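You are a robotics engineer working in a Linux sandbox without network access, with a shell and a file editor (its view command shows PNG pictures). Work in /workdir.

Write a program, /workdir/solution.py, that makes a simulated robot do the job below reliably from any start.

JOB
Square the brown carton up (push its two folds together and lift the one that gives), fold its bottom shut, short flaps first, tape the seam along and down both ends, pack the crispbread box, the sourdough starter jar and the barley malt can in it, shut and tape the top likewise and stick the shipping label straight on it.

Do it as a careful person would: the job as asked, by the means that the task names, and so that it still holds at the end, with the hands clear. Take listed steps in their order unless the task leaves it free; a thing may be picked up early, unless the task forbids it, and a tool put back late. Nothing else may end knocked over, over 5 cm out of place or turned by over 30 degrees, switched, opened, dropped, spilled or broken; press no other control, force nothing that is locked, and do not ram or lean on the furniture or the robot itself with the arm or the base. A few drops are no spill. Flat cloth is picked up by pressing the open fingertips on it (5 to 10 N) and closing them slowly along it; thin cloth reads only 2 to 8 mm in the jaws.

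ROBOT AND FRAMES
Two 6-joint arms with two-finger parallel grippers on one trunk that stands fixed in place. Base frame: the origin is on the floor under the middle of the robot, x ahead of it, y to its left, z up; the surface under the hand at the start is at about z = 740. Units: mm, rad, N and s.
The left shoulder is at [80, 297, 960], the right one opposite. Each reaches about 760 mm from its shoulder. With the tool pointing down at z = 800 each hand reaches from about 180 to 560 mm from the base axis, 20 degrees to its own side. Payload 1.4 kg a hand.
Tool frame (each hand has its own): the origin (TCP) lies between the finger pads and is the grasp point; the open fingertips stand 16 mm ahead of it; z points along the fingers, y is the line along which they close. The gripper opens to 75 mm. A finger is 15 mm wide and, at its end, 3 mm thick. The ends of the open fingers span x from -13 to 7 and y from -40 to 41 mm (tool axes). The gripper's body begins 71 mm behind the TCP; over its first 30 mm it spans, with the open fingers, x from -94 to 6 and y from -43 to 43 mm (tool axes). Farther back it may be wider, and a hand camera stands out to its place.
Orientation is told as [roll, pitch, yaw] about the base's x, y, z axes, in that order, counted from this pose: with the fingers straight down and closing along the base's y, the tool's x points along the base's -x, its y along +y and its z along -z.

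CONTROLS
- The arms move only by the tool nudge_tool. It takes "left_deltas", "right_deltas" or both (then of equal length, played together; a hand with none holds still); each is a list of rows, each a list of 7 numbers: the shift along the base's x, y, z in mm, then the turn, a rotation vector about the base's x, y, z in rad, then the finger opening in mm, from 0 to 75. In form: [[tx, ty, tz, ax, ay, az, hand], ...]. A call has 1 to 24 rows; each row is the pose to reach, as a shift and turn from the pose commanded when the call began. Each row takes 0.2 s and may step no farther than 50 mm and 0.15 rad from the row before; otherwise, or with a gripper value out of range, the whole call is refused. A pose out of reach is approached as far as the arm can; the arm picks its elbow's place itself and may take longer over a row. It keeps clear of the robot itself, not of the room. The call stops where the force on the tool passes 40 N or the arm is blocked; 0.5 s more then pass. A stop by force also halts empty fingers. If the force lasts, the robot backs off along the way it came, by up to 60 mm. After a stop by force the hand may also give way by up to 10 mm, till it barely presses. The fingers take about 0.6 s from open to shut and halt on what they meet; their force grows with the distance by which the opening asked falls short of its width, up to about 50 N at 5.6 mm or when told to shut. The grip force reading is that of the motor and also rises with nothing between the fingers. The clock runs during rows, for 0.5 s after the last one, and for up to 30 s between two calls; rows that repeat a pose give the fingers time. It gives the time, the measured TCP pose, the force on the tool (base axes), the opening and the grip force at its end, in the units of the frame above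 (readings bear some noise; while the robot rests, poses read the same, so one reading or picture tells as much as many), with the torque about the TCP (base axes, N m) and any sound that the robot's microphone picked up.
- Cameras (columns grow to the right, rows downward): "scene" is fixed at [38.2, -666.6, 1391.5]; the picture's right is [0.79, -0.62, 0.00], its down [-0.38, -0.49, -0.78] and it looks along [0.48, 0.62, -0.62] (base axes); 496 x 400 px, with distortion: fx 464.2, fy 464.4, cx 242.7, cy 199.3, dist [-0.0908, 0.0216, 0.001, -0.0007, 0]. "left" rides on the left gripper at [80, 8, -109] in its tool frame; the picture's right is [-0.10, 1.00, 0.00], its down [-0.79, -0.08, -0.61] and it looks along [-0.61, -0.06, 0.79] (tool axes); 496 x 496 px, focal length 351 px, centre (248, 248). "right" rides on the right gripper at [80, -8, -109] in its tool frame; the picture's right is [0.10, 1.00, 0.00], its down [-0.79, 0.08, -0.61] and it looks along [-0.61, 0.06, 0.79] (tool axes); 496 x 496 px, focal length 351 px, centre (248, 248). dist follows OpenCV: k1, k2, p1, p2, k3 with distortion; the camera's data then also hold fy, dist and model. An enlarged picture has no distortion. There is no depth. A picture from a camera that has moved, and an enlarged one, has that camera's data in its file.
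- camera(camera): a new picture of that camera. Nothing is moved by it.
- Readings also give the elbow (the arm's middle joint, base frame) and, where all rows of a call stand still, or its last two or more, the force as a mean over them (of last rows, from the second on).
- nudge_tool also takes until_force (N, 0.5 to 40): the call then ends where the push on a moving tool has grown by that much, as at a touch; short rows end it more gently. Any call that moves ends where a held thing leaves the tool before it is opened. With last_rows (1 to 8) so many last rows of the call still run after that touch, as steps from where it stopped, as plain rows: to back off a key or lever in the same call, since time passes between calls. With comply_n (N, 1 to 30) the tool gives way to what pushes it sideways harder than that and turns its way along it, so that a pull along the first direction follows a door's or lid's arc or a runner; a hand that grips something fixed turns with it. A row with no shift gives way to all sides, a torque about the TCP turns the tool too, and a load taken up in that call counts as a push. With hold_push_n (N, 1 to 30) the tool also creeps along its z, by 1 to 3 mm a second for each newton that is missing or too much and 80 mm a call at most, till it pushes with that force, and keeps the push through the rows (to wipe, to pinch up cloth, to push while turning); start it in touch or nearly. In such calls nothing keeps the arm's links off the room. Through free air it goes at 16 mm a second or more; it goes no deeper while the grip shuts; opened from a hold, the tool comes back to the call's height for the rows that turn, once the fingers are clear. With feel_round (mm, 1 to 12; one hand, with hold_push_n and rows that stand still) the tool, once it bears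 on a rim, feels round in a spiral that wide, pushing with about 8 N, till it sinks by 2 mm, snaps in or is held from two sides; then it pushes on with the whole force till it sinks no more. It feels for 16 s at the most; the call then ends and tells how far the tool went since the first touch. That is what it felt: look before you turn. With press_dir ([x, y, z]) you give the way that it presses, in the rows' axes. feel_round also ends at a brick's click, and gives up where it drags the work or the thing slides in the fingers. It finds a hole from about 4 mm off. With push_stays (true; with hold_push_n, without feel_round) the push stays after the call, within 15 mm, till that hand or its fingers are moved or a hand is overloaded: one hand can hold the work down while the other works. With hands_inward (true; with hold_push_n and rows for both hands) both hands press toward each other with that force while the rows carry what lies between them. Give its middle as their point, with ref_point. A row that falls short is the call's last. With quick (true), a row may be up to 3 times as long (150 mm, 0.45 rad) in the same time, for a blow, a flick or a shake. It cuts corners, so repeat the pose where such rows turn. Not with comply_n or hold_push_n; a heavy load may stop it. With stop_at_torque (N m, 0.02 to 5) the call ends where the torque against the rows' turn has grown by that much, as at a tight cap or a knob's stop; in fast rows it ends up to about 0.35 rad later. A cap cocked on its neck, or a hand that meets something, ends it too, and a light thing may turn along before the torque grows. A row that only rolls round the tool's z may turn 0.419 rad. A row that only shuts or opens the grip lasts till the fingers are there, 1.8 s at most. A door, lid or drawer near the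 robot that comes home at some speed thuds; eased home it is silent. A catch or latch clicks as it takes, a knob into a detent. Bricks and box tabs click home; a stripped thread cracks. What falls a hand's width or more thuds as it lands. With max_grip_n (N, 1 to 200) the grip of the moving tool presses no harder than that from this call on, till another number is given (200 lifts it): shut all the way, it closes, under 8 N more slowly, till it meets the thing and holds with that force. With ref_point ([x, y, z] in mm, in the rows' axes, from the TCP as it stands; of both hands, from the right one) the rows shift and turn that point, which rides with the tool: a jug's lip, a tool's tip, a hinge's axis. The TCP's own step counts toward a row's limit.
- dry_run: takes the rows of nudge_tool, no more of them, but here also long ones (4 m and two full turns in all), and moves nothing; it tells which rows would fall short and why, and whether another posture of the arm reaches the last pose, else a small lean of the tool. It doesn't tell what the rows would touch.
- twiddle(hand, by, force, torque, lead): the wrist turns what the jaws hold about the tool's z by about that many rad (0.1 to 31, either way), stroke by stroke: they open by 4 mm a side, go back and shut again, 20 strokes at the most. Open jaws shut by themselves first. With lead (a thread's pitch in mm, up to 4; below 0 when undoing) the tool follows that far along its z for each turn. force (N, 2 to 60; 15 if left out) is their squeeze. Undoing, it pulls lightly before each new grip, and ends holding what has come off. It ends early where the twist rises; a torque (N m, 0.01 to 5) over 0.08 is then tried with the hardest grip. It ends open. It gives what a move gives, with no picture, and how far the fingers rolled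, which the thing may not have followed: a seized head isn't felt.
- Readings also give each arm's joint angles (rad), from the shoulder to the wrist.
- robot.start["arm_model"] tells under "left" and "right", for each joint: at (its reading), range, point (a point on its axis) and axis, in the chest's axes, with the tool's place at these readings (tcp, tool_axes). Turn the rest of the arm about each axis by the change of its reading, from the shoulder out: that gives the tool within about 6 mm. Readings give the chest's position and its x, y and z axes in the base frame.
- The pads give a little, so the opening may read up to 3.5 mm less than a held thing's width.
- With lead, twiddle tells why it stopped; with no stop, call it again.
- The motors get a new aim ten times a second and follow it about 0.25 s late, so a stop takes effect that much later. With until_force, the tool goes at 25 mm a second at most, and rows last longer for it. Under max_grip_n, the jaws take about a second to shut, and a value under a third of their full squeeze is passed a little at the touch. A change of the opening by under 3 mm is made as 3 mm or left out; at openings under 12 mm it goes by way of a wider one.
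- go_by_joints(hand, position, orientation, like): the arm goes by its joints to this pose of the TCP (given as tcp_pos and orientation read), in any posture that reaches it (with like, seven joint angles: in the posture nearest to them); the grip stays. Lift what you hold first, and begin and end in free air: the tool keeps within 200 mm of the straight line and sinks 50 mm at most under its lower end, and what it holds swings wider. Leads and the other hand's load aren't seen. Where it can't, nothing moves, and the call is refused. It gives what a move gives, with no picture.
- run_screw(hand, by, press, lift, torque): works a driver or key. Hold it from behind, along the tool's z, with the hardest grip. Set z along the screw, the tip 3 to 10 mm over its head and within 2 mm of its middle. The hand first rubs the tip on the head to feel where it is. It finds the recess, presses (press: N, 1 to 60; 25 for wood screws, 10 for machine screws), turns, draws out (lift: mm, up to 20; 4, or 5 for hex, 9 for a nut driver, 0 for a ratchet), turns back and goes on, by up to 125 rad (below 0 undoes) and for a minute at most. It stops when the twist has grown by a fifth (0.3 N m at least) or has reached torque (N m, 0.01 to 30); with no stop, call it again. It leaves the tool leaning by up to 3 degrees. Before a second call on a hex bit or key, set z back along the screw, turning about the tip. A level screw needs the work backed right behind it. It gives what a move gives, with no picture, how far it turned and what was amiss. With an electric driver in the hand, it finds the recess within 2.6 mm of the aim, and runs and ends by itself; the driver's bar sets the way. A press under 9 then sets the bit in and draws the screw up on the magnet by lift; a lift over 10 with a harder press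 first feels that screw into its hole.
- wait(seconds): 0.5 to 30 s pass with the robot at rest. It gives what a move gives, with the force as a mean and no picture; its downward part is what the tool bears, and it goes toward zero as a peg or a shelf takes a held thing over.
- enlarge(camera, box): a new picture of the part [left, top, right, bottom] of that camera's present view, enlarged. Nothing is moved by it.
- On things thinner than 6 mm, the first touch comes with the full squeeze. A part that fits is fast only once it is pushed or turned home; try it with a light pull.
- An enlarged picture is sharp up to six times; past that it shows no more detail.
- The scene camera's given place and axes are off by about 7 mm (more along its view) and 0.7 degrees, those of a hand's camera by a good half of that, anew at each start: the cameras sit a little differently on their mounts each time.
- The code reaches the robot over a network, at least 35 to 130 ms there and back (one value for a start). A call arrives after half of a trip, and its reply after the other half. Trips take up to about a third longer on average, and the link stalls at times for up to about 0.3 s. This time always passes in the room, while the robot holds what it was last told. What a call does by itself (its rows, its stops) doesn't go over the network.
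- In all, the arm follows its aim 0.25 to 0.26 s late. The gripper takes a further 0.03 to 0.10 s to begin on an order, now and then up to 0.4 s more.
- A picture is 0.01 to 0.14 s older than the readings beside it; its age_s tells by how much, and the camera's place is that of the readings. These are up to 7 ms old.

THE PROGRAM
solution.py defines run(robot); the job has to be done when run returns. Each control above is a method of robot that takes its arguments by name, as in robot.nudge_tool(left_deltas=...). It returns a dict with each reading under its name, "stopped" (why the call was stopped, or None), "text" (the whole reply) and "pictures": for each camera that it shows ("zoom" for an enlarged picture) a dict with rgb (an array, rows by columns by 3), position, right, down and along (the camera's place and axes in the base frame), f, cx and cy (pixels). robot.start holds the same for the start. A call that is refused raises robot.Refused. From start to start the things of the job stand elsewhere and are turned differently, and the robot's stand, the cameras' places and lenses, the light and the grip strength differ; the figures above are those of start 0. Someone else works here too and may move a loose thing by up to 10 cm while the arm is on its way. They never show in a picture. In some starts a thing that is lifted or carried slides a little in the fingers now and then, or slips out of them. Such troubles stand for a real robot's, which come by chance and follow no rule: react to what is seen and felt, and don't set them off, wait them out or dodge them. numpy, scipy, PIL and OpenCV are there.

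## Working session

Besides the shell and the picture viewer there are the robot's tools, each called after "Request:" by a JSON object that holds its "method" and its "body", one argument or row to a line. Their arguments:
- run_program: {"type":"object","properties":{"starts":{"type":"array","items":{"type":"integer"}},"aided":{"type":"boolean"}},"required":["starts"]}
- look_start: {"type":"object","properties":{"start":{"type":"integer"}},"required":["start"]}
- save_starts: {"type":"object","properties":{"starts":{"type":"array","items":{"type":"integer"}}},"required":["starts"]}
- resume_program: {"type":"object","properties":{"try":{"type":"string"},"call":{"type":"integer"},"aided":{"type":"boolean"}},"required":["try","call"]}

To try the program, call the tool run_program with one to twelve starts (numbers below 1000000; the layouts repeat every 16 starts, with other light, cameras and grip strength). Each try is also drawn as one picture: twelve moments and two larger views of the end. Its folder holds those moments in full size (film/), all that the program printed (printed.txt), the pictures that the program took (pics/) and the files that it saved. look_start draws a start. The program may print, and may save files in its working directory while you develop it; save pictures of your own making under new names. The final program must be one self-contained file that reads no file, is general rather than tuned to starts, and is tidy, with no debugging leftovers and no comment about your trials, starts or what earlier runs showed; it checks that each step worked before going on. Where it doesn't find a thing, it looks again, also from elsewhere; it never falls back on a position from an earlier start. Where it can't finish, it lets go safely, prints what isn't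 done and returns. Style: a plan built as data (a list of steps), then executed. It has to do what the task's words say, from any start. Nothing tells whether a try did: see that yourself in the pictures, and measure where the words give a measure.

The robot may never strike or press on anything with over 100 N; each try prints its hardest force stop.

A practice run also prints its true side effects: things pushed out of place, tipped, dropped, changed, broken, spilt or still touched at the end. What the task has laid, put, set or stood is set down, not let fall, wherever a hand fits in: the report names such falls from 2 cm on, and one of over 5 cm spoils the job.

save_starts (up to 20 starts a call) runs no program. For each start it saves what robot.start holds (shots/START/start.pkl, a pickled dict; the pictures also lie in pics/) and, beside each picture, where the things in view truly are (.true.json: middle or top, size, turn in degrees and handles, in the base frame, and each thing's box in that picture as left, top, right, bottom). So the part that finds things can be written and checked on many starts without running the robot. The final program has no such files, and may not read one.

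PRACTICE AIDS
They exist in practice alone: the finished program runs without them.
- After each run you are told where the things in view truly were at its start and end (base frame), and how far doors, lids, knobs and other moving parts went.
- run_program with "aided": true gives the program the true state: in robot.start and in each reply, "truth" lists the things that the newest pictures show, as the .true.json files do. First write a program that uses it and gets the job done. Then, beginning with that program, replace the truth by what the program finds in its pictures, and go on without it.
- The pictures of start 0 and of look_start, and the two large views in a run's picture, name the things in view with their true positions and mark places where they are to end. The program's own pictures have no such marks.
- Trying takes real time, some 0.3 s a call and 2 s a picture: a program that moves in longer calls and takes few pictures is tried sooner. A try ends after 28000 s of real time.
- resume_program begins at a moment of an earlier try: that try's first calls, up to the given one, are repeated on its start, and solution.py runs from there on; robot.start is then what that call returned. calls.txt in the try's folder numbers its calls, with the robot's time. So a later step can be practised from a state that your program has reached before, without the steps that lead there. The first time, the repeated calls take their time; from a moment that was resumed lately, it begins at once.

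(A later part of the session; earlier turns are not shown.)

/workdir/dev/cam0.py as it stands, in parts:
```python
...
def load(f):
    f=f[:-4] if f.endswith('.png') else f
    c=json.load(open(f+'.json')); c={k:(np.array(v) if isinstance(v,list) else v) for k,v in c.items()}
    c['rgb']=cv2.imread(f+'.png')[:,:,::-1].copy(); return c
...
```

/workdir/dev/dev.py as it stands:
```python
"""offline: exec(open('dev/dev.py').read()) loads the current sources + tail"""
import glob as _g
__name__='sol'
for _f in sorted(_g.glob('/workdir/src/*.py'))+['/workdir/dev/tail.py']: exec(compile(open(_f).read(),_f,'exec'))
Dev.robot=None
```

```bash
cd /workdir && cat src/20_arms.py
```

```text
# ---------------------------------------------------------------- moving the arms

STIFFNESS = vec(80, 80, 80, 10, 10, 10)
FRICTION = vec(6.5, 11, 17.5, 21.5, 19.5, 15.5) / 1000
LOAD_FRICTION = vec(0, 1.7, 0, 0, 0, 0) / 1000
SAG = vec(0, 0.55, 0.45, 0, 0, 0) / 1000
FLEX = vec(0, 0.8, 0.6, 5, 9, 9) / 1000
PLAY = vec(3, 0.8, 0.6, 2.1, 3, 2.5) / 1000
NO_FORCE = np.zeros(3)
# Unknown errors. For each arm: six joint zeros, its foot's shift and turn, its camera's shift and turn.
ERROR_SLOT = {'left': slice(0, 18), 'right': slice(18, 36), 'scene': slice(36, 42)}
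ERROR_SIZE = np.r_[2 * [0.015, 0.015, 0.015, 0.05, 0.035, 0.04, 2, 2, 2, 0.004, 0.004, 0.001,
                        3, 3, 3, 0.006, 0.006, 0.006], 5, 5, 5, 0.008, 0.008, 0.008]


def first_errors():
    """The errors to start from and their covariance; the joint zeros cancel at the middle of the work space."""
    errors, mixing = np.zeros(len(ERROR_SIZE)), np.eye(len(ERROR_SIZE))
    for hand in HANDS:
        at = ERROR_SLOT[hand].start
        errors[at + 8], errors[at + 10] = -3.0, -0.015
        middle = joints_for(hand, Pose((375, 250 * SIDE[hand], 900), DOWN))[0]
        mixing[at + 6:at + 9, at:at + 6] = -jacobian(hand, middle)[:3]
    return errors, mixing @ np.diag(ERROR_SIZE ** 2) @ mixing.T


def displaced(pose, error):
    return Pose(pose.p + error[:3], from_rotvec(error[3:]) @ pose.R)


def footing(hand, errors):
    """How the whole arm is displaced."""
    return displaced(Pose(FOOT[hand]), errors[ERROR_SLOT[hand]][6:12]) * Pose(-FOOT[hand])


def true_tool(hand, q, errors):
    return footing(hand, errors) * tool_at(hand, q + errors[ERROR_SLOT[hand]][:6])


class Trouble(Exception):
    """A step has not worked."""


class Way:
    """A pose that a hand passes, with its finger gap there and the force that it gives at the tool point `at`."""

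    def __init__(self, pose, gap=None, force=NO_FORCE, at=TIP, pace=35.0, rest=0):
        self.pose, self.gap, self.force, self.at, self.pace, self.rest = pose, gap, force, at, pace, rest

    def toward(self, other, share, gap):
        weights = vec((1 - share) * norm(self.force), share * norm(other.force)) + 1e-9
        return Way(self.pose.toward(other.pose, share), gap, self.force + share * (other.force - self.force),
                   weights @ [self.at, other.at] / weights.sum())


class Load:
    """What a hand carries: its weight, its middle of mass and balls that cover it, in tool axes."""

    def __init__(self, weight=0.0, middle=NO_FORCE, balls=()):
        self.weight, self.middle, self.balls = weight, middle, np.reshape(balls, (-1, 4))


class Arms:
    """Moves both hands to true poses, allowing for the joints' errors, friction and give."""

    def __init__(self, robot):
        self.robot = robot
        self.reply = robot.start
        self.errors, self.doubt = first_errors()
        self.load = {hand: Load() for hand in HANDS}
        self.gap = {hand: float(np.clip(self.reply[hand + '_finger_gap'], 0, 75)) for hand in HANDS}
        self.sent, self.goal, self.drag, self.trim = {}, {}, {}, {}
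        self.adrift = set()
        self.heard = ''
        for hand in HANDS:
            self.take_stock(hand)

    def take_stock(self, hand):
        """The hand is commanded to where it is."""
        self.sent[hand] = self.reading(hand)
        self.drag[hand], self.trim[hand] = np.zeros(6), np.zeros(6)
        self.goal[hand] = Way(self.sent[hand])
        self.goal[hand] = Way(self.pose(hand))

    def call(self, control, **arguments):
        reply = getattr(self.robot, control)(**arguments)
        if 'left_tcp_pos' in reply:
            self.reply = reply
        if control not in ('camera', 'enlarge'):
            self.heard += ' '.join(re.findall(r'heard: (.*)', reply['text'])) + ' '
        return reply

    def reading(self, hand):
        angles = Rotation.from_euler('xyz', self.reply[hand + '_orientation'])
        return Pose(self.reply[hand + '_tcp_pos'], angles.as_matrix() @ DOWN)

    def opening(self, hand):
        return self.reply[hand + '_finger_gap']

    def force(self, hand):
        return np.array(self.reply[hand + '_wrist_force'], float)

    def effort(self, hand, q, way):
        """Joint torques for the load and the push."""
        load = self.load[hand]
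        return joint_torques(hand, q, load.weight * Z, load.middle) + joint_torques(hand, q, way.force, way.at)

    def give(self, hand, way):
        """How far the command has to lie beyond the pose for the load and the push."""
        q = joints_for(hand, way.pose)[0]
        return jacobian(hand, q)[:3] @ (self.effort(hand, q, way) / STIFFNESS)

    def bent_joints(self, hand):
        """The joint angles as read, with the links' bend but without the zeros' errors."""
        q = joints_for(hand, self.reading(hand))[0]
        return q - FLEX * (own_weight(hand, q) + self.effort(hand, q, self.goal[hand])) - PLAY * self.drag[hand]

    def pose(self, hand):
        return true_tool(hand, self.bent_joints(hand), self.errors)

    def joints(self, hand, pose):
        return joints_for(hand, footing(hand, self.errors).inv() * pose)

    def tip(self, hand):
        return self.pose(hand)(TIP)

    def aim(self, hand):
        return self.goal[hand].pose

    def on_tool(self, hand, gap=None):
        gap = max(self.gap[hand], self.opening(hand)) if gap is None else gap
        return np.vstack([hand_balls(hand, gap), self.load[hand].balls])

    def command_for(self, hand, q, way, drag):
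        effort, weight = self.effort(hand, q, way), own_weight(hand, q)
        q = (q - self.errors[ERROR_SLOT[hand]][:6] + self.trim[hand] + FLEX * (weight + effort) + SAG * weight
             + effort / STIFFNESS + drag * (FRICTION + LOAD_FRICTION * np.abs(weight + effort) + PLAY))
        return np.clip(q, JOINT_RANGE[:, 0] + 0.01, JOINT_RANGE[:, 1] - 0.01)

    def spread(self, stages):
        """Cuts stages (each a dict of hand: Way) into short steps."""
        last, gaps, steps = dict(self.goal), dict(self.gap), []
        for stage in stages:
            count = 1
            for hand, way in stage.items():
                shift, angle = last[hand].pose.gap_to(way.pose)
                push = norm(self.give(hand, way) - self.give(hand, Way(way.pose, None, last[hand].force, last[hand].at)))
                count = max(count, math.ceil(max(shift / way.pace, angle / min(0.13, 0.04 + way.pace / 400), push / 22) - 0.01))
                gaps[hand] = gaps[hand] if way.gap is None else way.gap
            for i in range(count + max(way.rest for way in stage.values())):
                share = min(1.0, (i + 1) / count)
                steps.append({hand: last[hand].toward(way, share, gaps[hand]) for hand, way in stage.items()})
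            last.update(stage)
        return steps

    def first_of(self, steps):
        """As many steps as one call takes: a push that grows much within a call would count as a blocked arm."""
        before = {hand: self.give(hand, self.goal[hand]) for hand in HANDS}
        for count, step in enumerate(steps[1:24], 1):
            if any(norm(self.give(hand, way) - before[hand]) > 45 for hand, way in step.items()):
                return steps[:count]
        return steps[:24]

    def rows_for(self, steps):
        """For each row and each hand that it moves: the pose to command, the Way and the joints' drag."""
        sent, drag, rows = dict(self.sent), dict(self.drag), []
        joints = {hand: self.joints(hand, self.aim(hand))[0] for hand in HANDS}
        for number, step in enumerate(steps):
            wanted, count = {}, 1
            for hand, way in step.items():
                q, room = self.joints(hand, way.pose)
                if room < -0.2:
                    raise Trouble(f'the {hand} hand cannot reach {way.pose.p.round()}')
                drag[hand] = np.clip(drag[hand] + (q - joints[hand]) / 0.002, -1, 1)
                joints[hand] = q
                wanted[hand] = tool_at(hand, self.command_for(hand, q, way, drag[hand]))
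                shift, angle = sent[hand].gap_to(wanted[hand])
                count = max(count, math.ceil(max(shift / 49, angle / 0.147)))
            rows += [(number, {hand: (sent[hand].toward(wanted[hand], (i + 1) / count), step[hand], drag[hand])
                               for hand in step}) for i in range(count)]
            sent.update(wanted)
        return rows

    def deltas(self, hand, rows):
        """The hand's rows for the robot, and its state after each of them."""
        sent, way = self.sent[hand], self.goal[hand]
        states = [(sent, Way(way.pose, self.gap[hand], way.force, way.at), self.drag[hand])]
        for _, row in rows:
            states.append(row.get(hand, states[-1]))
        return [[*map(float, pose.p - sent.p), *map(float, rotvec(pose.R @ sent.R.T)), float(way.gap)]
                for pose, way, _ in states[1:]], states

    def run(self, *stages, letting_go=False, **options):
        """Takes the hands through the stages. With letting_go it goes on when something leaves the fingers."""
        steps, shortfalls = self.spread(stages), 0
        while steps:
            rows = self.rows_for(self.first_of(steps))
            while len(rows) > 24:
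                rows = [row for row in rows if row[0] < rows[24][0]] or rows[:24]
            moves = {hand: self.deltas(hand, rows) for hand in HANDS if any(hand in row for _, row in rows)}
            reply = self.call('nudge_tool', **{hand + '_deltas': move[0] for hand, move in moves.items()}, **options)
            short = {hand: (int(row), float(by)) for hand, row, by in
                     re.findall(r'(\w+) hand out of reach.*?row (\d+).*?short by ([\d.]+)', reply['text'])}
            last = [int(row) for row in re.findall(r'row (\d+)', reply['stopped'] or '')]
            last = min(last + [row for row, _ in short.values()] + [len(rows)])
            for hand, (_, states) in moves.items():
                self.sent[hand], self.goal[hand], self.drag[hand] = states[last]
                self.gap[hand] = self.goal[hand].gap
                if reply['stopped']:
                    self.take_stock(hand)
                elif hand in short:
                    step = states[last - 1][0].gap_to(self.sent[hand])[0]
                    self.sent[hand] = self.sent[hand].toward(states[last - 1][0], short[hand][1] / max(step, short[hand][1], 1))
                    self.adrift.add(hand)
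            if reply['stopped'] and not (letting_go and 'left the tool' in reply['stopped']):
                self.adrift.update(moves)
                raise Trouble(reply['stopped'].split(';')[0])
            shortfalls += bool(short)
            if shortfalls > 6:
                raise Trouble('the arms cannot go that way')
            steps = steps[rows[last - 1][0] + 1:]

    def grip(self, hand, gap, **options):
        way = self.goal[hand]
        self.run({hand: Way(way.pose, gap, way.force, way.at, rest=2)}, letting_go=True, **options)

    def settle(self, *hands):
        """In free air: takes out the error that the joints' friction has left."""
        for _ in range(2):
            hands = [hand for hand in hands if norm(self.tip(hand) - self.aim(hand)(TIP)) > 2]
            for hand in hands:
                miss = self.joints(hand, self.aim(hand))[0] - self.joints(hand, self.pose(hand))[0]
                miss = np.where(np.abs(miss) > 0.0025, miss, 0).clip(-0.02, 0.02)
                self.trim[hand] = self.trim[hand] + np.where(miss * self.drag[hand] < 0, miss / 2, miss)
                self.drag[hand] = np.where(miss, np.sign(miss), self.drag[hand])
            if hands:
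                self.run({hand: Way(self.aim(hand), rest=1) for hand in hands})

    def regain(self):
        """In free air: makes sure again of the commanded pose after rows that fell short."""
        for hand in sorted(self.adrift):
            self.take_stock(hand)
            pose = self.sent[hand]
            try:
                self.call('go_by_joints', hand=hand, position=list(map(float, pose.p)),
                          orientation=list(map(float, Rotation.from_matrix(pose.R @ DOWN).as_euler('xyz'))),
                          like=list(map(float, self.reply[hand + '_joint angles'])))
            except self.robot.Refused:
                continue
            self.adrift.discard(hand)


# ---------------------------------------------------------------- free ways through the room

BODY = [(Pose((45, 0, 780)), vec(115, 425, 88)), (Pose((30, 0, 880)), vec(70, 400, 25))] \
    + [(Pose(FOOT[hand]), vec(62, 62, 60)) for hand in HANDS]
HOME = {hand: Pose((235, 325 * SIDE[hand], 965), down(-12 * SIDE[hand], 3)) for hand in HANDS}


def block(pose, low, high):
    """A box as its middle's pose and its half sizes."""
    return pose * Pose((vec(*low) + high) / 2), (vec(*high) - low) / 2


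def off_block(middles, radii, pose, half):
    out = np.abs(pose.inv()(middles)) - half
    return (np.linalg.norm(np.maximum(out, 0), axis=-1) + np.minimum(out.max(-1), 0) - radii).min(-1)


def off_balls(middles, radii, others, other_radii):
    apart = np.linalg.norm(middles[..., :, None, :] - others[..., None, :, :], axis=-1)
    return (apart - radii[:, None] - other_radii).min((-1, -2))


def joint_line(stations):
    """Joint angles in small steps through the stations."""
    line = [stations[0]]
    for start, end in zip(stations, stations[1:]):
        count = max(1, math.ceil(np.max(np.abs(end - start) / vec(0.07, 0.07, 0.07, 0.1, 0.1, 0.12))))
        line += [start + (end - start) * (i + 1) / count for i in range(count)]
    return np.array(line)


class Router:
    """Finds ways for the hands that keep clear of the blocks, the robot's body and each other."""

    MARGIN = 22.0
    ARM_MARGIN = 18.0

    def __init__(self, arms, blocks):
        self.arms, self.blocks = arms, blocks

    def clearance(self, hand, q, other=None, gap=None):
        """Free distance (mm) at joint angles q; `other` are the other arm's."""
        on_tool = self.arms.on_tool(hand, gap)
        middles, radii = arm_balls(hand, q, on_tool)
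        n = len(on_tool)
        free = [off_block(middles, radii, *b) for b in self.blocks]
        free += [off_block(middles[..., :n, :], radii[:n], *b) for b in BODY]
        free.append(off_balls(middles[..., :n, :], radii[:n], middles[..., n:n + 7, :], radii[n:n + 7]))
        if other is not None:
            others = arm_balls(OTHER[hand], other, self.arms.on_tool(OTHER[hand]))
            free.append(off_balls(middles, radii, *others) - self.ARM_MARGIN)
        return np.min(free, 0)

    def between(self, joints):
        """Free distance (mm) between the two arms at these joint angles."""
        return off_balls(*[part for hand, q in joints.items() for part in arm_balls(hand, q, self.arms.on_tool(hand))])

    def shortfall(self, hand, line, other):
        """By how much a line comes nearer to things than the margin, or than its own ends do."""
        free = self.clearance(hand, line, other)
        tips = arm_chain(hand, line)[2]
        wanted = np.full(len(line), self.MARGIN)
        for end in (0, -1):
            wanted = np.minimum(wanted, free[end] - 2 + 0.2 * np.linalg.norm(tips - tips[end], axis=1))
        return float(np.max(wanted - free))

    def line(self, hand, start, end, other=None):
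        def raised(q, height):
            pose = tool_at(hand, q)
            for shift in (height * Z, height * Z - 0.3 * height * pose.R[:, 2], -height * pose.R[:, 2]):
                lifted, room = joints_for(hand, pose.shifted(shift))
                if room > 0.03:
                    return lifted
            return np.clip(q - vec(0, height / 400, 0, 0, 0, 0), *JOINT_RANGE.T)

        firsts = [[]] + [[raised(start, height)] for height in (50, 110, 180)]
        lasts = [[]] + [[raised(end, height)] for height in (50, 110, 180)]
        dice = np.random.default_rng(0)
        middles = [[], [joints_for(hand, HOME[hand])[0]]]
        middles += [[np.clip((start + end) / 2 - vec(0, 0.2, 0, 0, 0, 0) + dice.normal(0, 0.35, 6),
                             JOINT_RANGE[:, 0] + 0.1, JOINT_RANGE[:, 1] - 0.1)] for _ in range(25)]
        lines = sorted((joint_line([start] + a + b + c + [end]) for a in firsts for b in middles for c in lasts),
                       key=len)
        best = None
        for line in lines:
            short = self.shortfall(hand, line, other)
            if best is None or short < best[0]:
                best = short, line
            if short <= 0:
                break
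        return best

    def stages(self, targets, pace):
        """Stages that bring the hands to their target poses: together if that is safe, else in turn."""
        starts = {hand: joints_for(hand, self.arms.aim(hand))[0] for hand in HANDS}
        ends = {hand: joints_for(hand, pose)[0] for hand, pose in targets.items()}
        for hand, pose in targets.items():
            if joints_for(hand, pose)[1] < -0.1:
                raise Trouble(f'the {hand} hand cannot reach {pose.p.round()}')
        plans = []
        if len(targets) == 2:
            lines = {hand: self.line(hand, starts[hand], ends[hand])[1] for hand in HANDS}
            shares = np.linspace(0, 1, max(len(line) for line in lines.values()))
            lines = {hand: np.column_stack([np.interp(shares, np.linspace(0, 1, len(line)), q) for q in line.T])
                     for hand, line in lines.items()}
            plans.append((max(self.shortfall(hand, lines[hand], lines[OTHER[hand]]) for hand in HANDS),
                          [{hand: lines[hand][i] for hand in HANDS} for i in range(1, len(shares))]))
        for order in itertools.permutations(targets):
            if not plans or min(short for short, _ in plans) > 0:
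                now, worst, plan = dict(starts), -math.inf, []
                for hand in order:
                    if plan:
                        worst = max(worst, min(self.between(starts), self.between(ends), 40.0) - self.between(now))
                    short, line = self.line(hand, starts[hand], ends[hand], now[OTHER[hand]])
                    now[hand], worst, plan = ends[hand], max(worst, short), plan + [{hand: q} for q in line[1:]]
                plans.append((worst, plan))
        short, plan = min(plans, key=lambda p: p[0])
        if short > self.MARGIN:
            raise Trouble('there is no free way for the hands')
        return [{hand: Way(tool_at(hand, q), pace=pace) for hand, q in step.items()} for step in plan]
```

```bash
cd /workdir && cat src/40_things.py && cat dev/chk.py && python3 - <<'E'
import json
for t in json.load(open('shots/4/pics/000_scene.true.json')) if True else []:
    pass
E
ls shots/4 shots/4/pics; ls runs | tail -5
```

```text
# ---------------------------------------------------------------- the things

class Thing:
    """A rigid thing on the table: coloured convex parts and the box that bounds it, in its own axes."""

    least_match = 0.45
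    plane = np.eye(3)

    def __init__(self, name, shapes, low, high, period, balls=(), weight=0.0, squeeze=20, handle=None):
        self.name, self.shapes, self.low, self.high = name, shapes, vec(*low), vec(*high)
        self.period, self.round_one = period, period == 0
        self.balls, self.weight, self.squeeze = np.array(balls, float), weight, squeeze
        self.grip_y, self.width = handle or (0.0, 2 * self.high[1])
        self.girth = 2 * float(np.sum(self.high[:2] - self.low[:2]))
        self.spread = vec(30, 30, 0.01 if self.round_one else 15)
        self.pose = Pose((0, 0, TABLE - self.low[2]))

    def moved(self, pose):
        twin = object.__new__(type(self))
        twin.__dict__.update(self.__dict__, pose=pose)
        return twin

    def varied(self, values):
        return self.moved(self.pose.turned(self.plane[:, 2], values[2]).shifted(self.plane[:, :2] @ values[:2]))

    def between(self, tool):
        """The thing, given in tool axes, as it may lie between the jaws of a tool with that pose."""
        twin = self.moved(tool * self.pose)
        twin.plane, twin.spread, twin.least_match = tool.R[:, [2, 0, 1]], vec(12, 12, 8), 0.25
        return twin

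    def parts(self):
        return [(kind, self.pose(corners)) for kind, corners in self.shapes]

    def block(self):
        return block(self.pose, self.low, self.high)

    def blocks(self):
        return [self.block()]

    def footprint(self):
        """Points round the box that bounds it, just above the table."""
        pose, half = self.block()
        corners = pose(CORNERS * half)
        return np.array([level(a + share * (b - a), TABLE + 5) for a, b in itertools.combinations(corners, 2)
                         for share in (0, 0.25, 0.5, 0.75, 1)])


JAR = Thing('sourdough starter jar', [('green', drum_corners((0, 0), 27, 24, 36))],
            (-27, -27, -36), (27, 27, 36), 0, [(0, 0, z, 29) for z in (-12, 14)], 1.5)
CAN = Thing('barley malt can', [('red', drum_corners((0, 0), 26, -33, 33)), ('blank', drum_corners((0, 0), 28, 33, 41))],
            (-26, -26, -35), (26, 26, 35), 0, [(0, 0, z, 28) for z in (-12, 14)], 1.5)
CRISPBREAD = Thing('crispbread box', [('blue', box_corners((-55, -24, -33), (55, 24, 33)))],
                   (-55, -24, -33), (55, 24, 33), 180, [(x, 0, z, 28) for x in (-33, 0, 33) for z in (-11, 13)], 1.0)
GOODS = (CRISPBREAD, JAR, CAN)

# The tape gun's axes: x toward its nose, y toward its blade, z up as it lies.
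HANDLE_Y, ROLLER = -18.3, vec(140, -49, 0)
GUN = Thing('tape gun', [('red', box_corners((-153, HANDLE_Y - 10, -16), (-27, HANDLE_Y + 10, 16))),
                         ('orange', drum_corners((36, 10), 52.5, -24, 24)),
                         ('orange', prism_corners([(83, 33), (84, 34), (131, -57), (130, -58)], -24, 24)),
                         ('orange', drum_corners(ROLLER[:2], 12.5, -24, 24)),
                         ('blank', prism_corners([(-41, 21), (-41, -33), (128, -52), (140, -28), (-10, 23)], -29, -25))],
            (-153, -62, -29), (153, 63, 29), 360,
            [(x, HANDLE_Y, 0, 19) for x in range(-137, -20, 28)] + [(36, 10, 0, 57), (95, -25, 0, 30), (132, -40, 0, 27)],
            4.4, 200, (HANDLE_Y, 20.0))

# The feeder's x points from the label's free end to its far end; the label's middle is its origin.
FEEDER = Thing('label feeder', [('dark', box_corners((-22, -59, -75), (84, 59, -1))),
                                ('pale', box_corners((-26, -38, -0.1), (57, 38, 0))),
                                ('blank', box_corners((-60, -42, -3), (-22, 42, 1)))], (-57, -60, -75), (85, 60, 1), 360)

LONG, WIDE, CARD, FLAP = 220.0, 150.0, 3.5, 75.0
LONG_WALL, SHORT_WALL = 50.7, 47.0
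BOTTOM, TOP = 0, 1


class Carton(Thing):
    """Axes: x along the long walls, y from the bottom to the top. Walls 0 and 2 are long, 1 and 3 short.

    `fold` is the angle between the walls, `flaps[end, wall]` how far each flap is folded in.
    """

    def __init__(self):
        self.name, self.girth, self.period, self.round_one = 'carton', 1100.0, 360, False
        self.pose, self.fold, self.flaps = Pose(), 2.0, np.zeros((2, 4))
        self.loose, self.spread = [], vec(30, 30, 10, 0.01)

    def posed(self, pose=None, fold=None):
        """The carton so placed, resting on the table."""
        twin = self.moved(self.pose if pose is None else pose)
        twin.fold, twin.flaps = self.fold if fold is None else fold, self.flaps.copy()
        twin.pose = twin.pose.shifted((TABLE - twin.pose(twin.slabs())[..., 2].min()) * Z)
        return twin

    def doubting(self, fold=0.01, flaps=(), by=15.0):
        """The carton with its fold and these flaps to be measured too."""
        twin = self.moved(self.pose)
        twin.loose, twin.spread = list(flaps), vec(30, 30, 10, fold, *[by] * len(flaps))
        return twin

    def varied(self, values):
        twin = self.posed(super().varied(values).pose, self.fold + values[3])
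        for flap, change in zip(self.loose, values[4:]):
            twin.flaps[flap] += change
        return twin

    def creases(self):
        slope = WIDE / 2 * vec(cos(self.fold), 0, sin(self.fold))
        return np.array([a * LONG / 2 * X + b * slope for a, b in ((-1, -1), (1, -1), (1, 1), (-1, 1))])

    def slabs(self):
        """Corners of the four walls, each followed by its bottom flap and its top flap."""
        creases, slabs, shares = self.creases(), [], (CORNERS + 1) / 2
        for wall in range(4):
            start, span = creases[wall], creases[(wall + 1) % 4] - creases[wall]
            along, half = unit(span), SHORT_WALL if wall % 2 else LONG_WALL
            out = vec(along[2], 0, -along[0])
            slabs.append(start - half * Y + shares @ [span, 2 * half * Y, CARD * out])
            for end, up in ((BOTTOM, -Y), (TOP, Y)):
                c, s = cos(self.flaps[end, wall]), sin(self.flaps[end, wall])
                face = c * out + s * up
                slabs.append(start + 3 * along + half * up + CARD / 2 * (out - face)
                             + shares @ [span - 6 * along, FLAP * (c * up - s * out), CARD * face])
        return np.array(slabs)

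    def hinge(self, end, wall):
        """The middle of a flap's hinge; x points into the carton and z along the open flap."""
        start, finish = self.creases()[[wall, (wall + 1) % 4]]
        along, up = unit(finish - start), Y if end == TOP else -Y
        inward = vec(-along[2], 0, along[0])
        return self.pose * Pose((start + finish - CARD * inward) / 2 + (SHORT_WALL if wall % 2 else LONG_WALL) * up,
                                np.column_stack([inward, np.cross(up, inward), up]))

    def facing(self, direction, walls=range(4)):
        """The wall whose outside looks most nearly that way."""
        return min(walls, key=lambda wall: self.hinge(TOP, wall).R[:, 0] @ direction)

    @property
    def upper_end(self):
        return TOP if self.pose.R[2, 1] > 0 else BOTTOM

    def lid(self):
        """The middle of the shut upper end; x points along the seam toward the robot."""
        return lying(*(self.pose.p + (LONG_WALL + CARD / 2) * Z), 180 + wrap(self.pose.yaw, 180))

    def floor(self):
        """The middle of the floor inside; x points along the long walls away from the robot."""
        return lying(*level(self.pose.p, TABLE + 2 * CARD + 1), wrap(self.pose.yaw, 180))

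    def parts(self):
        return [('card', corners) for corners in self.pose(self.slabs())]

    def block(self):
        corners = self.slabs().reshape(-1, 3)
        return block(self.pose, corners.min(0), corners.max(0))

    def blocks(self):
        """One block for each wall and flap."""
        parts = []
        for corners in self.pose(self.slabs()):
            sides = corners[[4, 2, 1]] - corners[0]
            sizes = np.linalg.norm(sides, axis=1)
            parts.append((Pose(corners.mean(0), sides.T / sizes), sizes / 2))
        return parts
"""offline helpers: fake bench and stage checks"""
exec(open('/workdir/dev/dev.py').read())
class FakeRobot:
    start = pickle.load(open('/workdir/shots/4/start.pkl', 'rb'))
def fake(edge=300):
    b = Bench(FakeRobot()); b.edge = edge; b.ends = (-450, 450); b.site = vec(450, 0, TABLE); return b
def upside(psi, x=450, y=0, flaps=None):
    c = Carton().posed(Pose((x, y, 866), turn(Z, psi) @ np.column_stack([X, -Z, Y])), 90)
    if flaps is not None: c.flaps[BOTTOM] = flaps
    return c
def upright(psi, x=450, y=0, flaps=None):
    c = Carton(); c.flaps[BOTTOM] = 90
    if flaps is not None: c.flaps[TOP] = flaps
    return c.posed(Pose((x, y, 794), turn(Z, psi) @ np.column_stack([X, Z, -Y])), 90)
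def parts(b, hand, way, carton=None, other=None):
    q, room = joints_for(hand, way.pose); gap = way.gap if way.gap is not None else b.arms.gap[hand]
    on = b.arms.on_tool(hand, gap); m, r = arm_balls(hand, q, on); n = len(on)
    keep = np.ones(len(r), bool); keep[[0, 1, 6, 7]] = False
    c = min(off_block(m[keep], r[keep], *k) for k in carton.blocks()) if carton else 99
    room_b = min(off_block(m, r, *k) for k in b.blocks(['carton']))
    body = min(min(off_block(m[:n], r[:n], *k) for k in BODY), off_balls(m[:n], r[:n], m[n:n + 7], r[n:n + 7]))
    arm = 99 if other is None else off_balls(m, r, *arm_balls(OTHER[hand], joints_for(OTHER[hand], other.pose)[0], b.arms.on_tool(OTHER[hand], other.gap or 0)))
    return room, c, room_b, body, arm, q
def check(b, stages, cartons=None):
    last = {}
    for i, s in enumerate(stages):
        last.update(s); c = cartons[i] if isinstance(cartons, list) else cartons; out = []
        for h, w in s.items():
            p = parts(b, h, w, c, last.get(OTHER[h])); out.append('%s %s room %.2f box %.0f env %.0f body %.0f arm %.0f' % (h[0], w.pose(TIP).round().astype(int), *p[:5]))
        print(i, ' | '.join(out))
def scores(b, hand, poses, carton, gap=0, blocks=None):
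    """vectorised: room, box, env, body for many poses"""
    qr = [joints_for(hand, p) for p in poses]; q = np.array([a for a, _ in qr]); room = np.array([r for _, r in qr])
    on = b.arms.on_tool(hand, gap); m, r = arm_balls(hand, q, on); n = len(on)
    keep = np.ones(len(r), bool); keep[[0, 6]] = False
    box = np.min([off_block(m[:, keep], r[keep], *k) for k in carton.blocks()], 0) if carton else 99 + 0 * room
    env = np.min([off_block(m, r, *k) for k in b.blocks(['carton'])], 0)
    body = np.minimum(np.min([off_block(m[:, :n], r[:n], *k) for k in BODY], 0), off_balls(m[:, :n], r[:n], m[:, n:n + 7], r[n:n + 7]))
    return np.column_stack([room, box, env, body])
def best_axes(b, hand, stations, grid, gap=0, local=TIP, top=5, wb=3.0):
    """stations: (point, rotation applied to R0, carton)"""
    Rs = [down(*g) for g in grid]; S = None
    for point, Q, c in stations:
        s = scores(b, hand, [placed(point, Q @ R, local) for R in Rs], c, gap); S = s if S is None else np.minimum(S, s)
    val = np.min([S[:, 0] * 100, S[:, 1] * wb + 10, S[:, 2], S[:, 3] - 10], 0)
    return [(round(val[i]), tuple(grid[i]), S[i].round(2).tolist()) for i in np.argsort(-val)[:top]]
def state(run, k):
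    Dev.robot = FakeRobot()
    b, Dev.n, Dev.truth = undump(glob.glob(f'/workdir/runs/{run}*/step{k}.pkl')[0]); refresh(b); return b
def cmd_sep(b, stages):
    """separation of the arms at the commanded poses"""
    last = {}; out = []
    for s in stages:
        last.update(s)
        if len(last) < 2: continue
        B = []
        for h in HANDS:
            w = last[h]; q = b.arms.command_for(h, b.arms.joints(h, w.pose)[0], w, np.zeros(6)); B += list(arm_balls(h, q, b.arms.on_tool(h, w.gap or 0)))
        out.append(int(off_balls(*B)))
    return out
def both_sep(b, stages): return list(map(min, zip(cmd_sep(b, stages), cmd_sep(b, [still(s) for s in stages]))))
shots/4:
pics
start.pkl

shots/4/pics:
000_left.json
000_left.png
000_left.true.json
000_right.json
000_right.png
000_right.true.json
000_scene.json
000_scene.png
000_scene.true.json
071_start4
072_start4
073_start4
074_start4
075_start4
```

```bash
cd /workdir && cat src/80_tape.py && python3 - <<'E'
import json
d=json.load(open('shots/4/pics/000_scene.true.json'))
for t in (d if isinstance(d,list) else d.get('things',d)):
    if 'label' in t['name'] or 'feed' in t['name'] or 'goal' in t['name'] or 'leaf' in t['name']: print(t)
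print([t['name'] for t in (d if isinstance(d,list) else d.get('things',d))])
E
ls runs/075_start4 runs/075_start4/film
```

```text
# ---------------------------------------------------------------- the tape gun

GUN_GRIP = {'right': Pose((-105, HANDLE_Y, 2), tool_axes(vec(sin(35), 0, -cos(35)), -X)),
            'left': Pose((-50, HANDLE_Y, 0), tool_axes(vec(sin(10), 0, cos(10)), X))}
HANDOVER = placed(vec(420, -140, 1110), turn(Y, 45) @ turn(X, 90), vec(-75, HANDLE_Y, 0))


def hand_over(bench, giver):
    """The other hand takes the gun by its handle from the opposite side."""
    arms, taker = bench.arms, OTHER[giver]
    bench.go({giver: HANDOVER * bench.held[giver].pose.inv()}, pace=25)
    bench.go({taker: Way(backed_off(HANDOVER * GUN_GRIP[taker], 70), 60)})
    gun = bench.look_in_hand(giver, HANDS)
    grip = arms.pose(giver) * gun.pose * GUN_GRIP[taker]
    arms.run({taker: Way(backed_off(grip, 35), pace=15)}, {taker: Way(grip, pace=10, rest=1)})
    arms.settle(taker)
    arms.grip(taker, 0, max_grip_n=GUN.squeeze)
    if abs(arms.opening(taker) + 1.5 - GUN.width) > 7:
        arms.grip(taker, 60)
        arms.run({taker: Way(backed_off(grip, 70), pace=15)})
        raise Trouble('the fingers have missed the tape gun')
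    bench.hold(taker, gun, arms.pose(taker).inv() * arms.pose(giver) * gun.pose)
    bench.release(giver)
    arms.run({hand: Way(arms.aim(hand)) for hand in HANDS}, {giver: Way(arms.aim(giver), 60, rest=2)}, letting_go=True)
    arms.run({giver: Way(backed_off(arms.aim(giver), 70), pace=15)})


def fetch_gun(bench):
    """The right hand picks the gun up and gives it to the left one."""
    bench.go({'left': HOME['left']})
    take(bench, 'right', bench.things[GUN.name], GUN_GRIP['right'], 60)
    bench.lift('right', 25)
    bench.look_in_hand('right', ['right'])
    hand_over(bench, 'right')


def put_gun_back(bench):
    hand_over(bench, 'left')
    bench.go({'left': HOME['left']})
    bench.go({'right': bench.gun_home.shifted(30 * Z) * bench.held['right'].pose.inv()}, pace=25)
    bench.go({'right': bench.gun_home.shifted(30 * Z) * bench.look_in_hand('right', ['right']).pose.inv()})
    set_down(bench, 'right', bench.gun_home, 60)
    bench.look(bench.things[GUN.name], ['right'])


# The roller's middle is that far from the lid's middle when it is on an end wall, and that high when it is on the lid.
ON_END, ON_LID, TAIL = LONG / 2 + CARD + 12, 12.0, 46.0
GUN_TILT = ((-100, -20, 60, 100, ON_END, ON_END + 45), (-84, -96, -115, -127, -135, -122))


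class Stroke:
    """Runs the gun's roller up the far end, along the seam and down the near end, in the lid's axes.

    The arm gives so much that a hard-pressed roller would shoot round the edges, so it eases off there.
    """

    def __init__(self, bench):
        self.arms, self.lid, self.gun = bench.arms, bench.carton.lid(), bench.held['left'].pose

    def way(self, along, height, forward=0.0, downward=0.0, pace=8):
        R = self.lid.R @ turn(Y, -np.interp(along, *GUN_TILT)) @ turn(X, -90)
        return Way(placed(self.lid((along, 0, height)), R, ROLLER) * self.gun.inv(), None,
                   self.lid.R @ vec(forward, 0, -downward), self.gun(ROLLER), pace)

    def roll(self, *stations):
        """Takes the roller through the stations and tells how far along and how high it then is."""
        self.arms.run(*[{'left': self.way(*station)} for station in stations])
        return self.lid.inv()((self.arms.pose('left') * self.gun)(ROLLER))[::2]

    def begin(self):
        along, _ = self.roll((-ON_END - 14, -TAIL, 0, 0, 15), (-ON_END - 3, -TAIL, 0, 0, 4), (-ON_END, -TAIL, 5.5))
        if abs(along + ON_END) > 20:
            raise Trouble('the roller does not find the far end')
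        self.lid = self.lid * Pose((along + ON_END) * X)
        self.roll((-ON_END, -10, 5.5), (-ON_END - 2, -8), (-ON_END - 2, 8), (12 - ON_END, ON_LID + 9), (-101, ON_LID + 4, 0, 0, 4))
        self.roll((-101, ON_LID, 0, 7), (-60, ON_LID, 0.8, 7), (-28, ON_LID, 0.8, 7))

    def finish(self):
        self.roll((103, ON_LID, 0.8, 5.5))
        for beyond in range(3, 25, 3):
            along, height = self.roll((ON_END + beyond, -14, 0, 0, 4))
            if along > ON_END:
                break
        else:
            raise Trouble('the roller does not come over the near edge')
        self.roll((ON_END + 4, min(height, -17), 0, 0, 4), (ON_END, min(height, -17), -5.5), (ON_END, -TAIL, -5.5))
        self.roll((ON_END + 15, -TAIL), (ON_END + 40, 0, 0, 0, 15), (ON_END + 45, 75, 0, 0, 15))


def straddling(carton, height, gap, force=0.0, pace=5):
    """The Way that has the right hand's open fingertips on both long flaps."""
    lid = carton.lid()
    return {'right': Way(placed(lid((66, 0, height + 2)), down(lid.yaw + 180, 40)), gap, -force * Z, pace=pace)}


def pinning(carton, height, force=0.0, pace=10):
    """The Way that has the right hand's closed fingertips on the lid, beside the tape."""
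    lid = carton.lid()
    return {'right': Way(placed(lid((-5, 58, height + 2)), down(lid.yaw + 158, 20, 40)), 0, -force * Z, pace=pace)}


def tape(bench):
    """The right hand keeps the flaps shut, and later the carton still, while the left one lays the tape."""
    arms = bench.arms
    approach(bench, lambda carton: [{**straddling(carton, 75, 66), 'left': Stroke(bench).way(-ON_END - 25, 50)}])
    bench.look_in_hand('left', ['right'])
    carton, stroke = bench.carton, Stroke(bench)
    arms.run(*[straddling(carton, *station) for station in ((42, 66, 0, 12), (25, 62, 8), (8, 54, 14), (0, 50, 22))])
    bench.put(with_flaps(carton, 90, range(4)))
    stroke.begin()
    arms.run(straddling(carton, 0, 50), straddling(carton, 40, 50, pace=15))
    bench.go({'right': Way(HOME['right'], 0)})
    stroke.roll(*[(along, ON_LID, 0.8, 7) for along in (20, 60, 92)])
    bench.go(pinning(carton, 40))
    arms.run(pinning(carton, 6), pinning(carton, 0, 18, 4))
    stroke.finish()
    arms.run(pinning(carton, 0), pinning(carton, 40))
    bench.go({'right': HOME['right']})
{'name': 'shipping label', 'centre': [520.0, 345.0, 815.0], 'size': [76.0, 114.0, 0.0], 'yaw': -90.0, 'tilt': 0, 'foot_top_z': [814.0, 816.0], 'box': [204, 82, 212, 91]}
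{'name': 'label feeder', 'centre': [546.0, 345.0, 777.0], 'size': [120.0, 118.0, 75.0], 'yaw': -90.0, 'tilt': 0, 'foot_top_z': [740.0, 815.0], 'box': [196, 69, 224, 117]}
['crispbread box', 'brown carton inside', 'sourdough starter jar', 'barley malt can', 'shipping label', 'brown carton back bottom flap', 'brown carton front bottom flap', 'brown carton back wall', 'brown carton left bottom flap', 'brown carton left wall', 'brown carton back top flap', 'brown carton left top flap', 'brown carton front top flap', 'label feeder', 'bakery door lever']
runs/075_start4:
calls.txt
film
film.png
log.txt
pics
printed.txt
see460.jpg
see472.jpg
see479.jpg
see483.jpg
solution.py
step50.pkl
step51.pkl
step52.pkl
step53.pkl
step54.pkl

runs/075_start4/film:
00_694s.png
01_694s.png
02_732s.png
03_732s.png
04_732s.png
05_771s.png
06_771s.png
07_813s.png
08_813s.png
09_813s.png
10_825s.png
11_825s.png
```

```bash
cd /workdir && cat src/10_geometry.py | head -150
```

```text
"""Square a carton up, tape its bottom, pack it, tape its top and label it."""
import itertools
import math
import re

import cv2
import numpy as np
from scipy.spatial.transform import Rotation

# ---------------------------------------------------------------- geometry (mm; degrees unless said otherwise)

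X, Y, Z = np.eye(3)
DOWN = np.diag([-1.0, 1.0, -1.0])
HANDS = ('left', 'right')
SIDE = {'left': 1.0, 'right': -1.0}
OTHER = {'left': 'right', 'right': 'left'}
TABLE = 740.0
CORNERS = np.array(list(itertools.product((-1.0, 1.0), repeat=3)))


def vec(*values):
    return np.array(values, float)


def norm(v):
    return float(np.linalg.norm(v))


def unit(v):
    return np.asarray(v, float) / norm(v)


def sin(angle):
    return math.sin(math.radians(angle))


def cos(angle):
    return math.cos(math.radians(angle))


def wrap(angle, period=360.0):
    return (angle + period / 2) % period - period / 2


def heading(angle):
    return vec(cos(angle), sin(angle), 0.0)


def bearing(v):
    return math.degrees(math.atan2(v[1], v[0]))


def level(p, z):
    return vec(p[0], p[1], z)


def skew(v):
    return np.array([[0.0, -v[2], v[1]], [v[2], 0.0, -v[0]], [-v[1], v[0], 0.0]])


def spin(axis, radians):
    """Rotation matrices about a unit axis, for one angle or an array of them."""
    k = skew(axis)
    radians = np.asarray(radians, float)[..., None, None]
    return np.eye(3) + np.sin(radians) * k + (1 - np.cos(radians)) * (k @ k)


def turn(axis, angle):
    return spin(axis, math.radians(angle))


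def rotvec(matrix):
    return Rotation.from_matrix(matrix).as_rotvec()


def from_rotvec(v):
    return spin(unit(v), norm(v)) if norm(v) > 1e-12 else np.eye(3)


class Pose:
    """A place p and axes R (as columns) in some frame."""

    def __init__(self, p=(0, 0, 0), R=None):
        self.p = np.array(p, float)
        self.R = np.eye(3) if R is None else np.array(R, float)

    def __mul__(self, other):
        return Pose(self.p + self.R @ other.p, self.R @ other.R)

    def __call__(self, points):
        return np.asarray(points, float) @ self.R.T + self.p

    @property
    def yaw(self):
        return bearing(self.R[:, 0])

    def inv(self):
        return Pose(-self.R.T @ self.p, self.R.T)

    def shifted(self, shift):
        return Pose(self.p + shift, self.R)

    def turned(self, axis, angle, about=None):
        q = turn(axis, angle)
        about = self.p if about is None else about
        return Pose(about + q @ (self.p - about), q @ self.R)

    def toward(self, other, share):
        return Pose(self.p + share * (other.p - self.p), from_rotvec(share * rotvec(other.R @ self.R.T)) @ self.R)

    def gap_to(self, other):
        """Distance in mm and turn in rad."""
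        return norm(other.p - self.p), norm(rotvec(other.R @ self.R.T))


def lying(x, y, z, yaw):
    return Pose((x, y, z), turn(Z, yaw))


def box_corners(low, high):
    return (vec(*low) + high) / 2 + CORNERS * (vec(*high) - low) / 2


def prism_corners(rim, low, high):
    return np.array([(x, y, z) for z in (low, high) for x, y in rim], float)


def drum_corners(centre, radius, low, high):
    return prism_corners([centre + radius * heading(a)[:2] for a in range(0, 360, 15)], low, high)


# ---------------------------------------------------------------- the arms' build (joint angles in rad)

JOINT_RANGE = np.array([[-2.583, 3.019], [-1.536, 2.059], [0.035, 3.054],
                        [-1.536, 1.536], [0.035, 3.107], [-2.059, 2.059]])
UPPER_ARM, FOREARM, WRIST, HAND = vec(0, 0, 264), vec(245, 0, 60), vec(0, 0, -74), vec(44, 0, 166.3)
FOOT = {hand: vec(60, 300 * SIDE[hand], 960) for hand in HANDS}
TIP = vec(-3, 0, 16)


def arm_chain(hand, q):
    """Joint places, joint axes, and the tool's place and axes, for one set of joint angles or an array of them."""
    s = SIDE[hand]
    plane = spin(Z, -s * q[..., 0])
    upper = plane @ spin(Y, q[..., 1])
    fore = upper @ spin(Y, q[..., 2] - math.pi / 2)
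    link = fore @ spin(Y, q[..., 3] - math.pi / 2)
    swung = link @ spin(X, s * (q[..., 4] - math.pi / 2))
    tool = swung @ spin(Z, s * q[..., 5]) @ DOWN
    base = FOOT[hand] + 0 * plane[..., 0]
```

```bash
cd /workdir && sed -n 150,243p src/10_geometry.py && ls runs | head -40 && ls runs/021*/pics | head -50; ls tmp | head -80
```

```text
    base = FOOT[hand] + 0 * plane[..., 0]
    shoulder = base + 20 * plane[..., 0]
    elbow = shoulder + upper @ UPPER_ARM
    wrist = elbow + fore @ FOREARM
    centre = wrist + link @ WRIST
    places = np.stack([base, shoulder, elbow, wrist, centre, centre], -2)
    axes = np.stack([-s * plane[..., 2]] + 3 * [plane[..., 1]] + [s * link[..., 0], s * swung[..., 2]], -2)
    return places, axes, centre + tool @ HAND, tool


def tool_at(hand, q):
    return Pose(*arm_chain(hand, q)[2:])


def jacobian(hand, q, point=None):
    """How a point that rides on the tool shifts (mm) and turns with each joint."""
    places, axes, tcp, _ = arm_chain(hand, q)
    return np.vstack([np.cross(axes, (tcp if point is None else point) - places).T, axes.T])


def joint_torques(hand, q, force, at):
    """Torques (N m) with which the joints give a force at a point of the tool."""
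    return jacobian(hand, q, tool_at(hand, q)(at))[:3].T @ force / 1000


def own_weight(hand, q):
    """Torques (N m) with which the joints bear the arm."""
    places, axes, tcp, tool = arm_chain(hand, q)
    masses = ((1.47, (places[1] + places[2]) / 2, 2), (0.98, (places[2] + places[3]) / 2, 3), (0.47, places[3], 3),
              (0.40, places[4], 4), (0.87, tcp + tool @ vec(-39, 0, -101), 6))
    return sum(9.81e-3 * mass * np.cross(axes, place - places)[:, 2] * (np.arange(6) < joints)
               for mass, place, joints in masses)


def joints_for(hand, pose):
    """Joint angles (elbow up) for a tool pose, and the least room to a joint's end (below 0: out of reach)."""
    s = SIDE[hand]
    centre = pose.p - pose.R @ HAND - FOOT[hand]
    swing = math.atan2(centre[1], centre[0])
    local = spin(Z, -swing) @ pose.R
    sideways = math.asin(np.clip(local[1, 2], -1, 1))
    pitch = math.atan2(-local[0, 2], -local[2, 2])
    rest = (spin(Y, pitch) @ spin(X, sideways)).T @ local @ DOWN
    out = math.hypot(centre[0], centre[1]) - 20 - WRIST[2] * math.sin(pitch)
    up = centre[2] - WRIST[2] * math.cos(pitch)
    upper, fore = norm(UPPER_ARM), norm(FOREARM)
    cosine = (out ** 2 + up ** 2 - upper ** 2 - fore ** 2) / (2 * upper * fore)
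    bend = math.acos(np.clip(cosine, -1, 1))
    shoulder = math.atan2(out, up) - math.atan2(fore * math.sin(bend), upper + fore * math.cos(bend))
    elbow = bend + math.atan2(FOREARM[2], FOREARM[0])
    q = vec(-s * swing, shoulder, elbow, wrap(pitch + math.pi - shoulder - elbow, 2 * math.pi),
            math.pi / 2 + s * sideways, s * math.atan2(rest[1, 0], rest[0, 0]))
    room = min(np.min(q - JOINT_RANGE[:, 0]), np.min(JOINT_RANGE[:, 1] - q), bend - 0.15)
    return q, (room if cosine < 1 else 0.85 - cosine)


def down(yaw=0.0, lean=0.0, side=0.0):
    """Tool axes: the fingers swing from straight down by `lean` toward the heading `yaw` and by `side` to its left."""
    return turn(Z, yaw) @ turn(Y, -lean) @ turn(X, side) @ DOWN


def tool_axes(along, back):
    """Tool axes with z along the fingers and x (the camera's side) as near to `back` as can be."""
    z = unit(along)
    x = unit(back - z * np.dot(back, z))
    return np.column_stack([x, np.cross(z, x), z])


def placed(point, R, local=TIP):
    """The tool pose with axes R that puts a point of the tool, by default the fingertips, at a place."""
    return Pose(point - R @ local, R)


def hand_balls(hand, gap):
    """Balls (x, y, z, radius in tool axes) that cover the fingers, the gripper and its camera."""
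    s = SIDE[hand]
    finger = ((-3, 12, 5, 0), (-8, -5, 10, -1), (-12, -25, 15, -2), (-6, -56, 14, 7), (-42, -52, 18, 2), (-68, -62, 12, 9))
    balls = [(x, k * (gap / 2 + out), z, r) for k in (1, -1) for x, z, r, out in finger]
    balls += [(x, y, -87, 19) for x in (-77, -44, -11) for y in (-26, 0, 26)]
    balls += [(-44, 0, z, 33) for z in (-120, -145, -166)]
    return np.array(balls + [(85, 8 * s, -120, 19), (55, 6 * s, -130, 9), (25, 3 * s, -138, 9)], float)


def arm_balls(hand, q, on_tool):
    """Middles and radii of balls that cover the arm and what rides on its tool."""
    places, axes, tcp, tool = arm_chain(hand, q)
    middles = [tcp[..., None, :] + on_tool[:, :3] @ np.swapaxes(tool, -1, -2)]
    radii = [on_tool[:, 3]]
    for first, shares, radius in ((1, np.linspace(0.3, 1, 5), 48), (2, np.linspace(0.14, 1, 7), 42), (3, vec(0.5), 40)):
        start, end = places[..., first, None, :], places[..., first + 1, None, :]
        middles.append(start + shares[:, None] * (end - start))
        radii.append(np.full(len(shares), radius))
    middles.append(places[..., 4, None, :] + SIDE[hand] * vec(40, 68)[:, None] * axes[..., 4, None, :])
    return np.concatenate(middles, -2), np.concatenate(radii + [vec(33, 33)])
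002_start13
003_start4
004_start13
004_start6
005_start4
006_start4
006_start9
007_start8
008_start4
009_start4
010_start4
011_start4
012_start4
013_start4
014_start4
015_start4
016_start4
017_start4
018_start4
019_start4
020_start4
021_start4
022_start4
023_start4
024_start4
025_start4
026_start4
027_start4
028_start4
029_start4
030_start4
031_start4
032_start4
033_start4
034_start4
035_start4
036_start4
037_start10
037_start12
037_start4
000_left.json
000_left.png
000_right.json
000_right.png
000_scene.json
000_scene.png
009_zoom.json
009_zoom.png
014_zoom.json
014_zoom.png
022_zoom.json
022_zoom.png
024_zoom.json
024_zoom.png
006_start4.png
006_start9.png
a.png
all_scene.png
b.png
cal.pkl
cal4.pkl
fr2.py
lay.png
lf.py
mock
ov.py
pk.py
pk2.py
pk3.py
r1.py
s0.png
sw.py
t.py
t1.py
t2.py
t3.py
top.py
```

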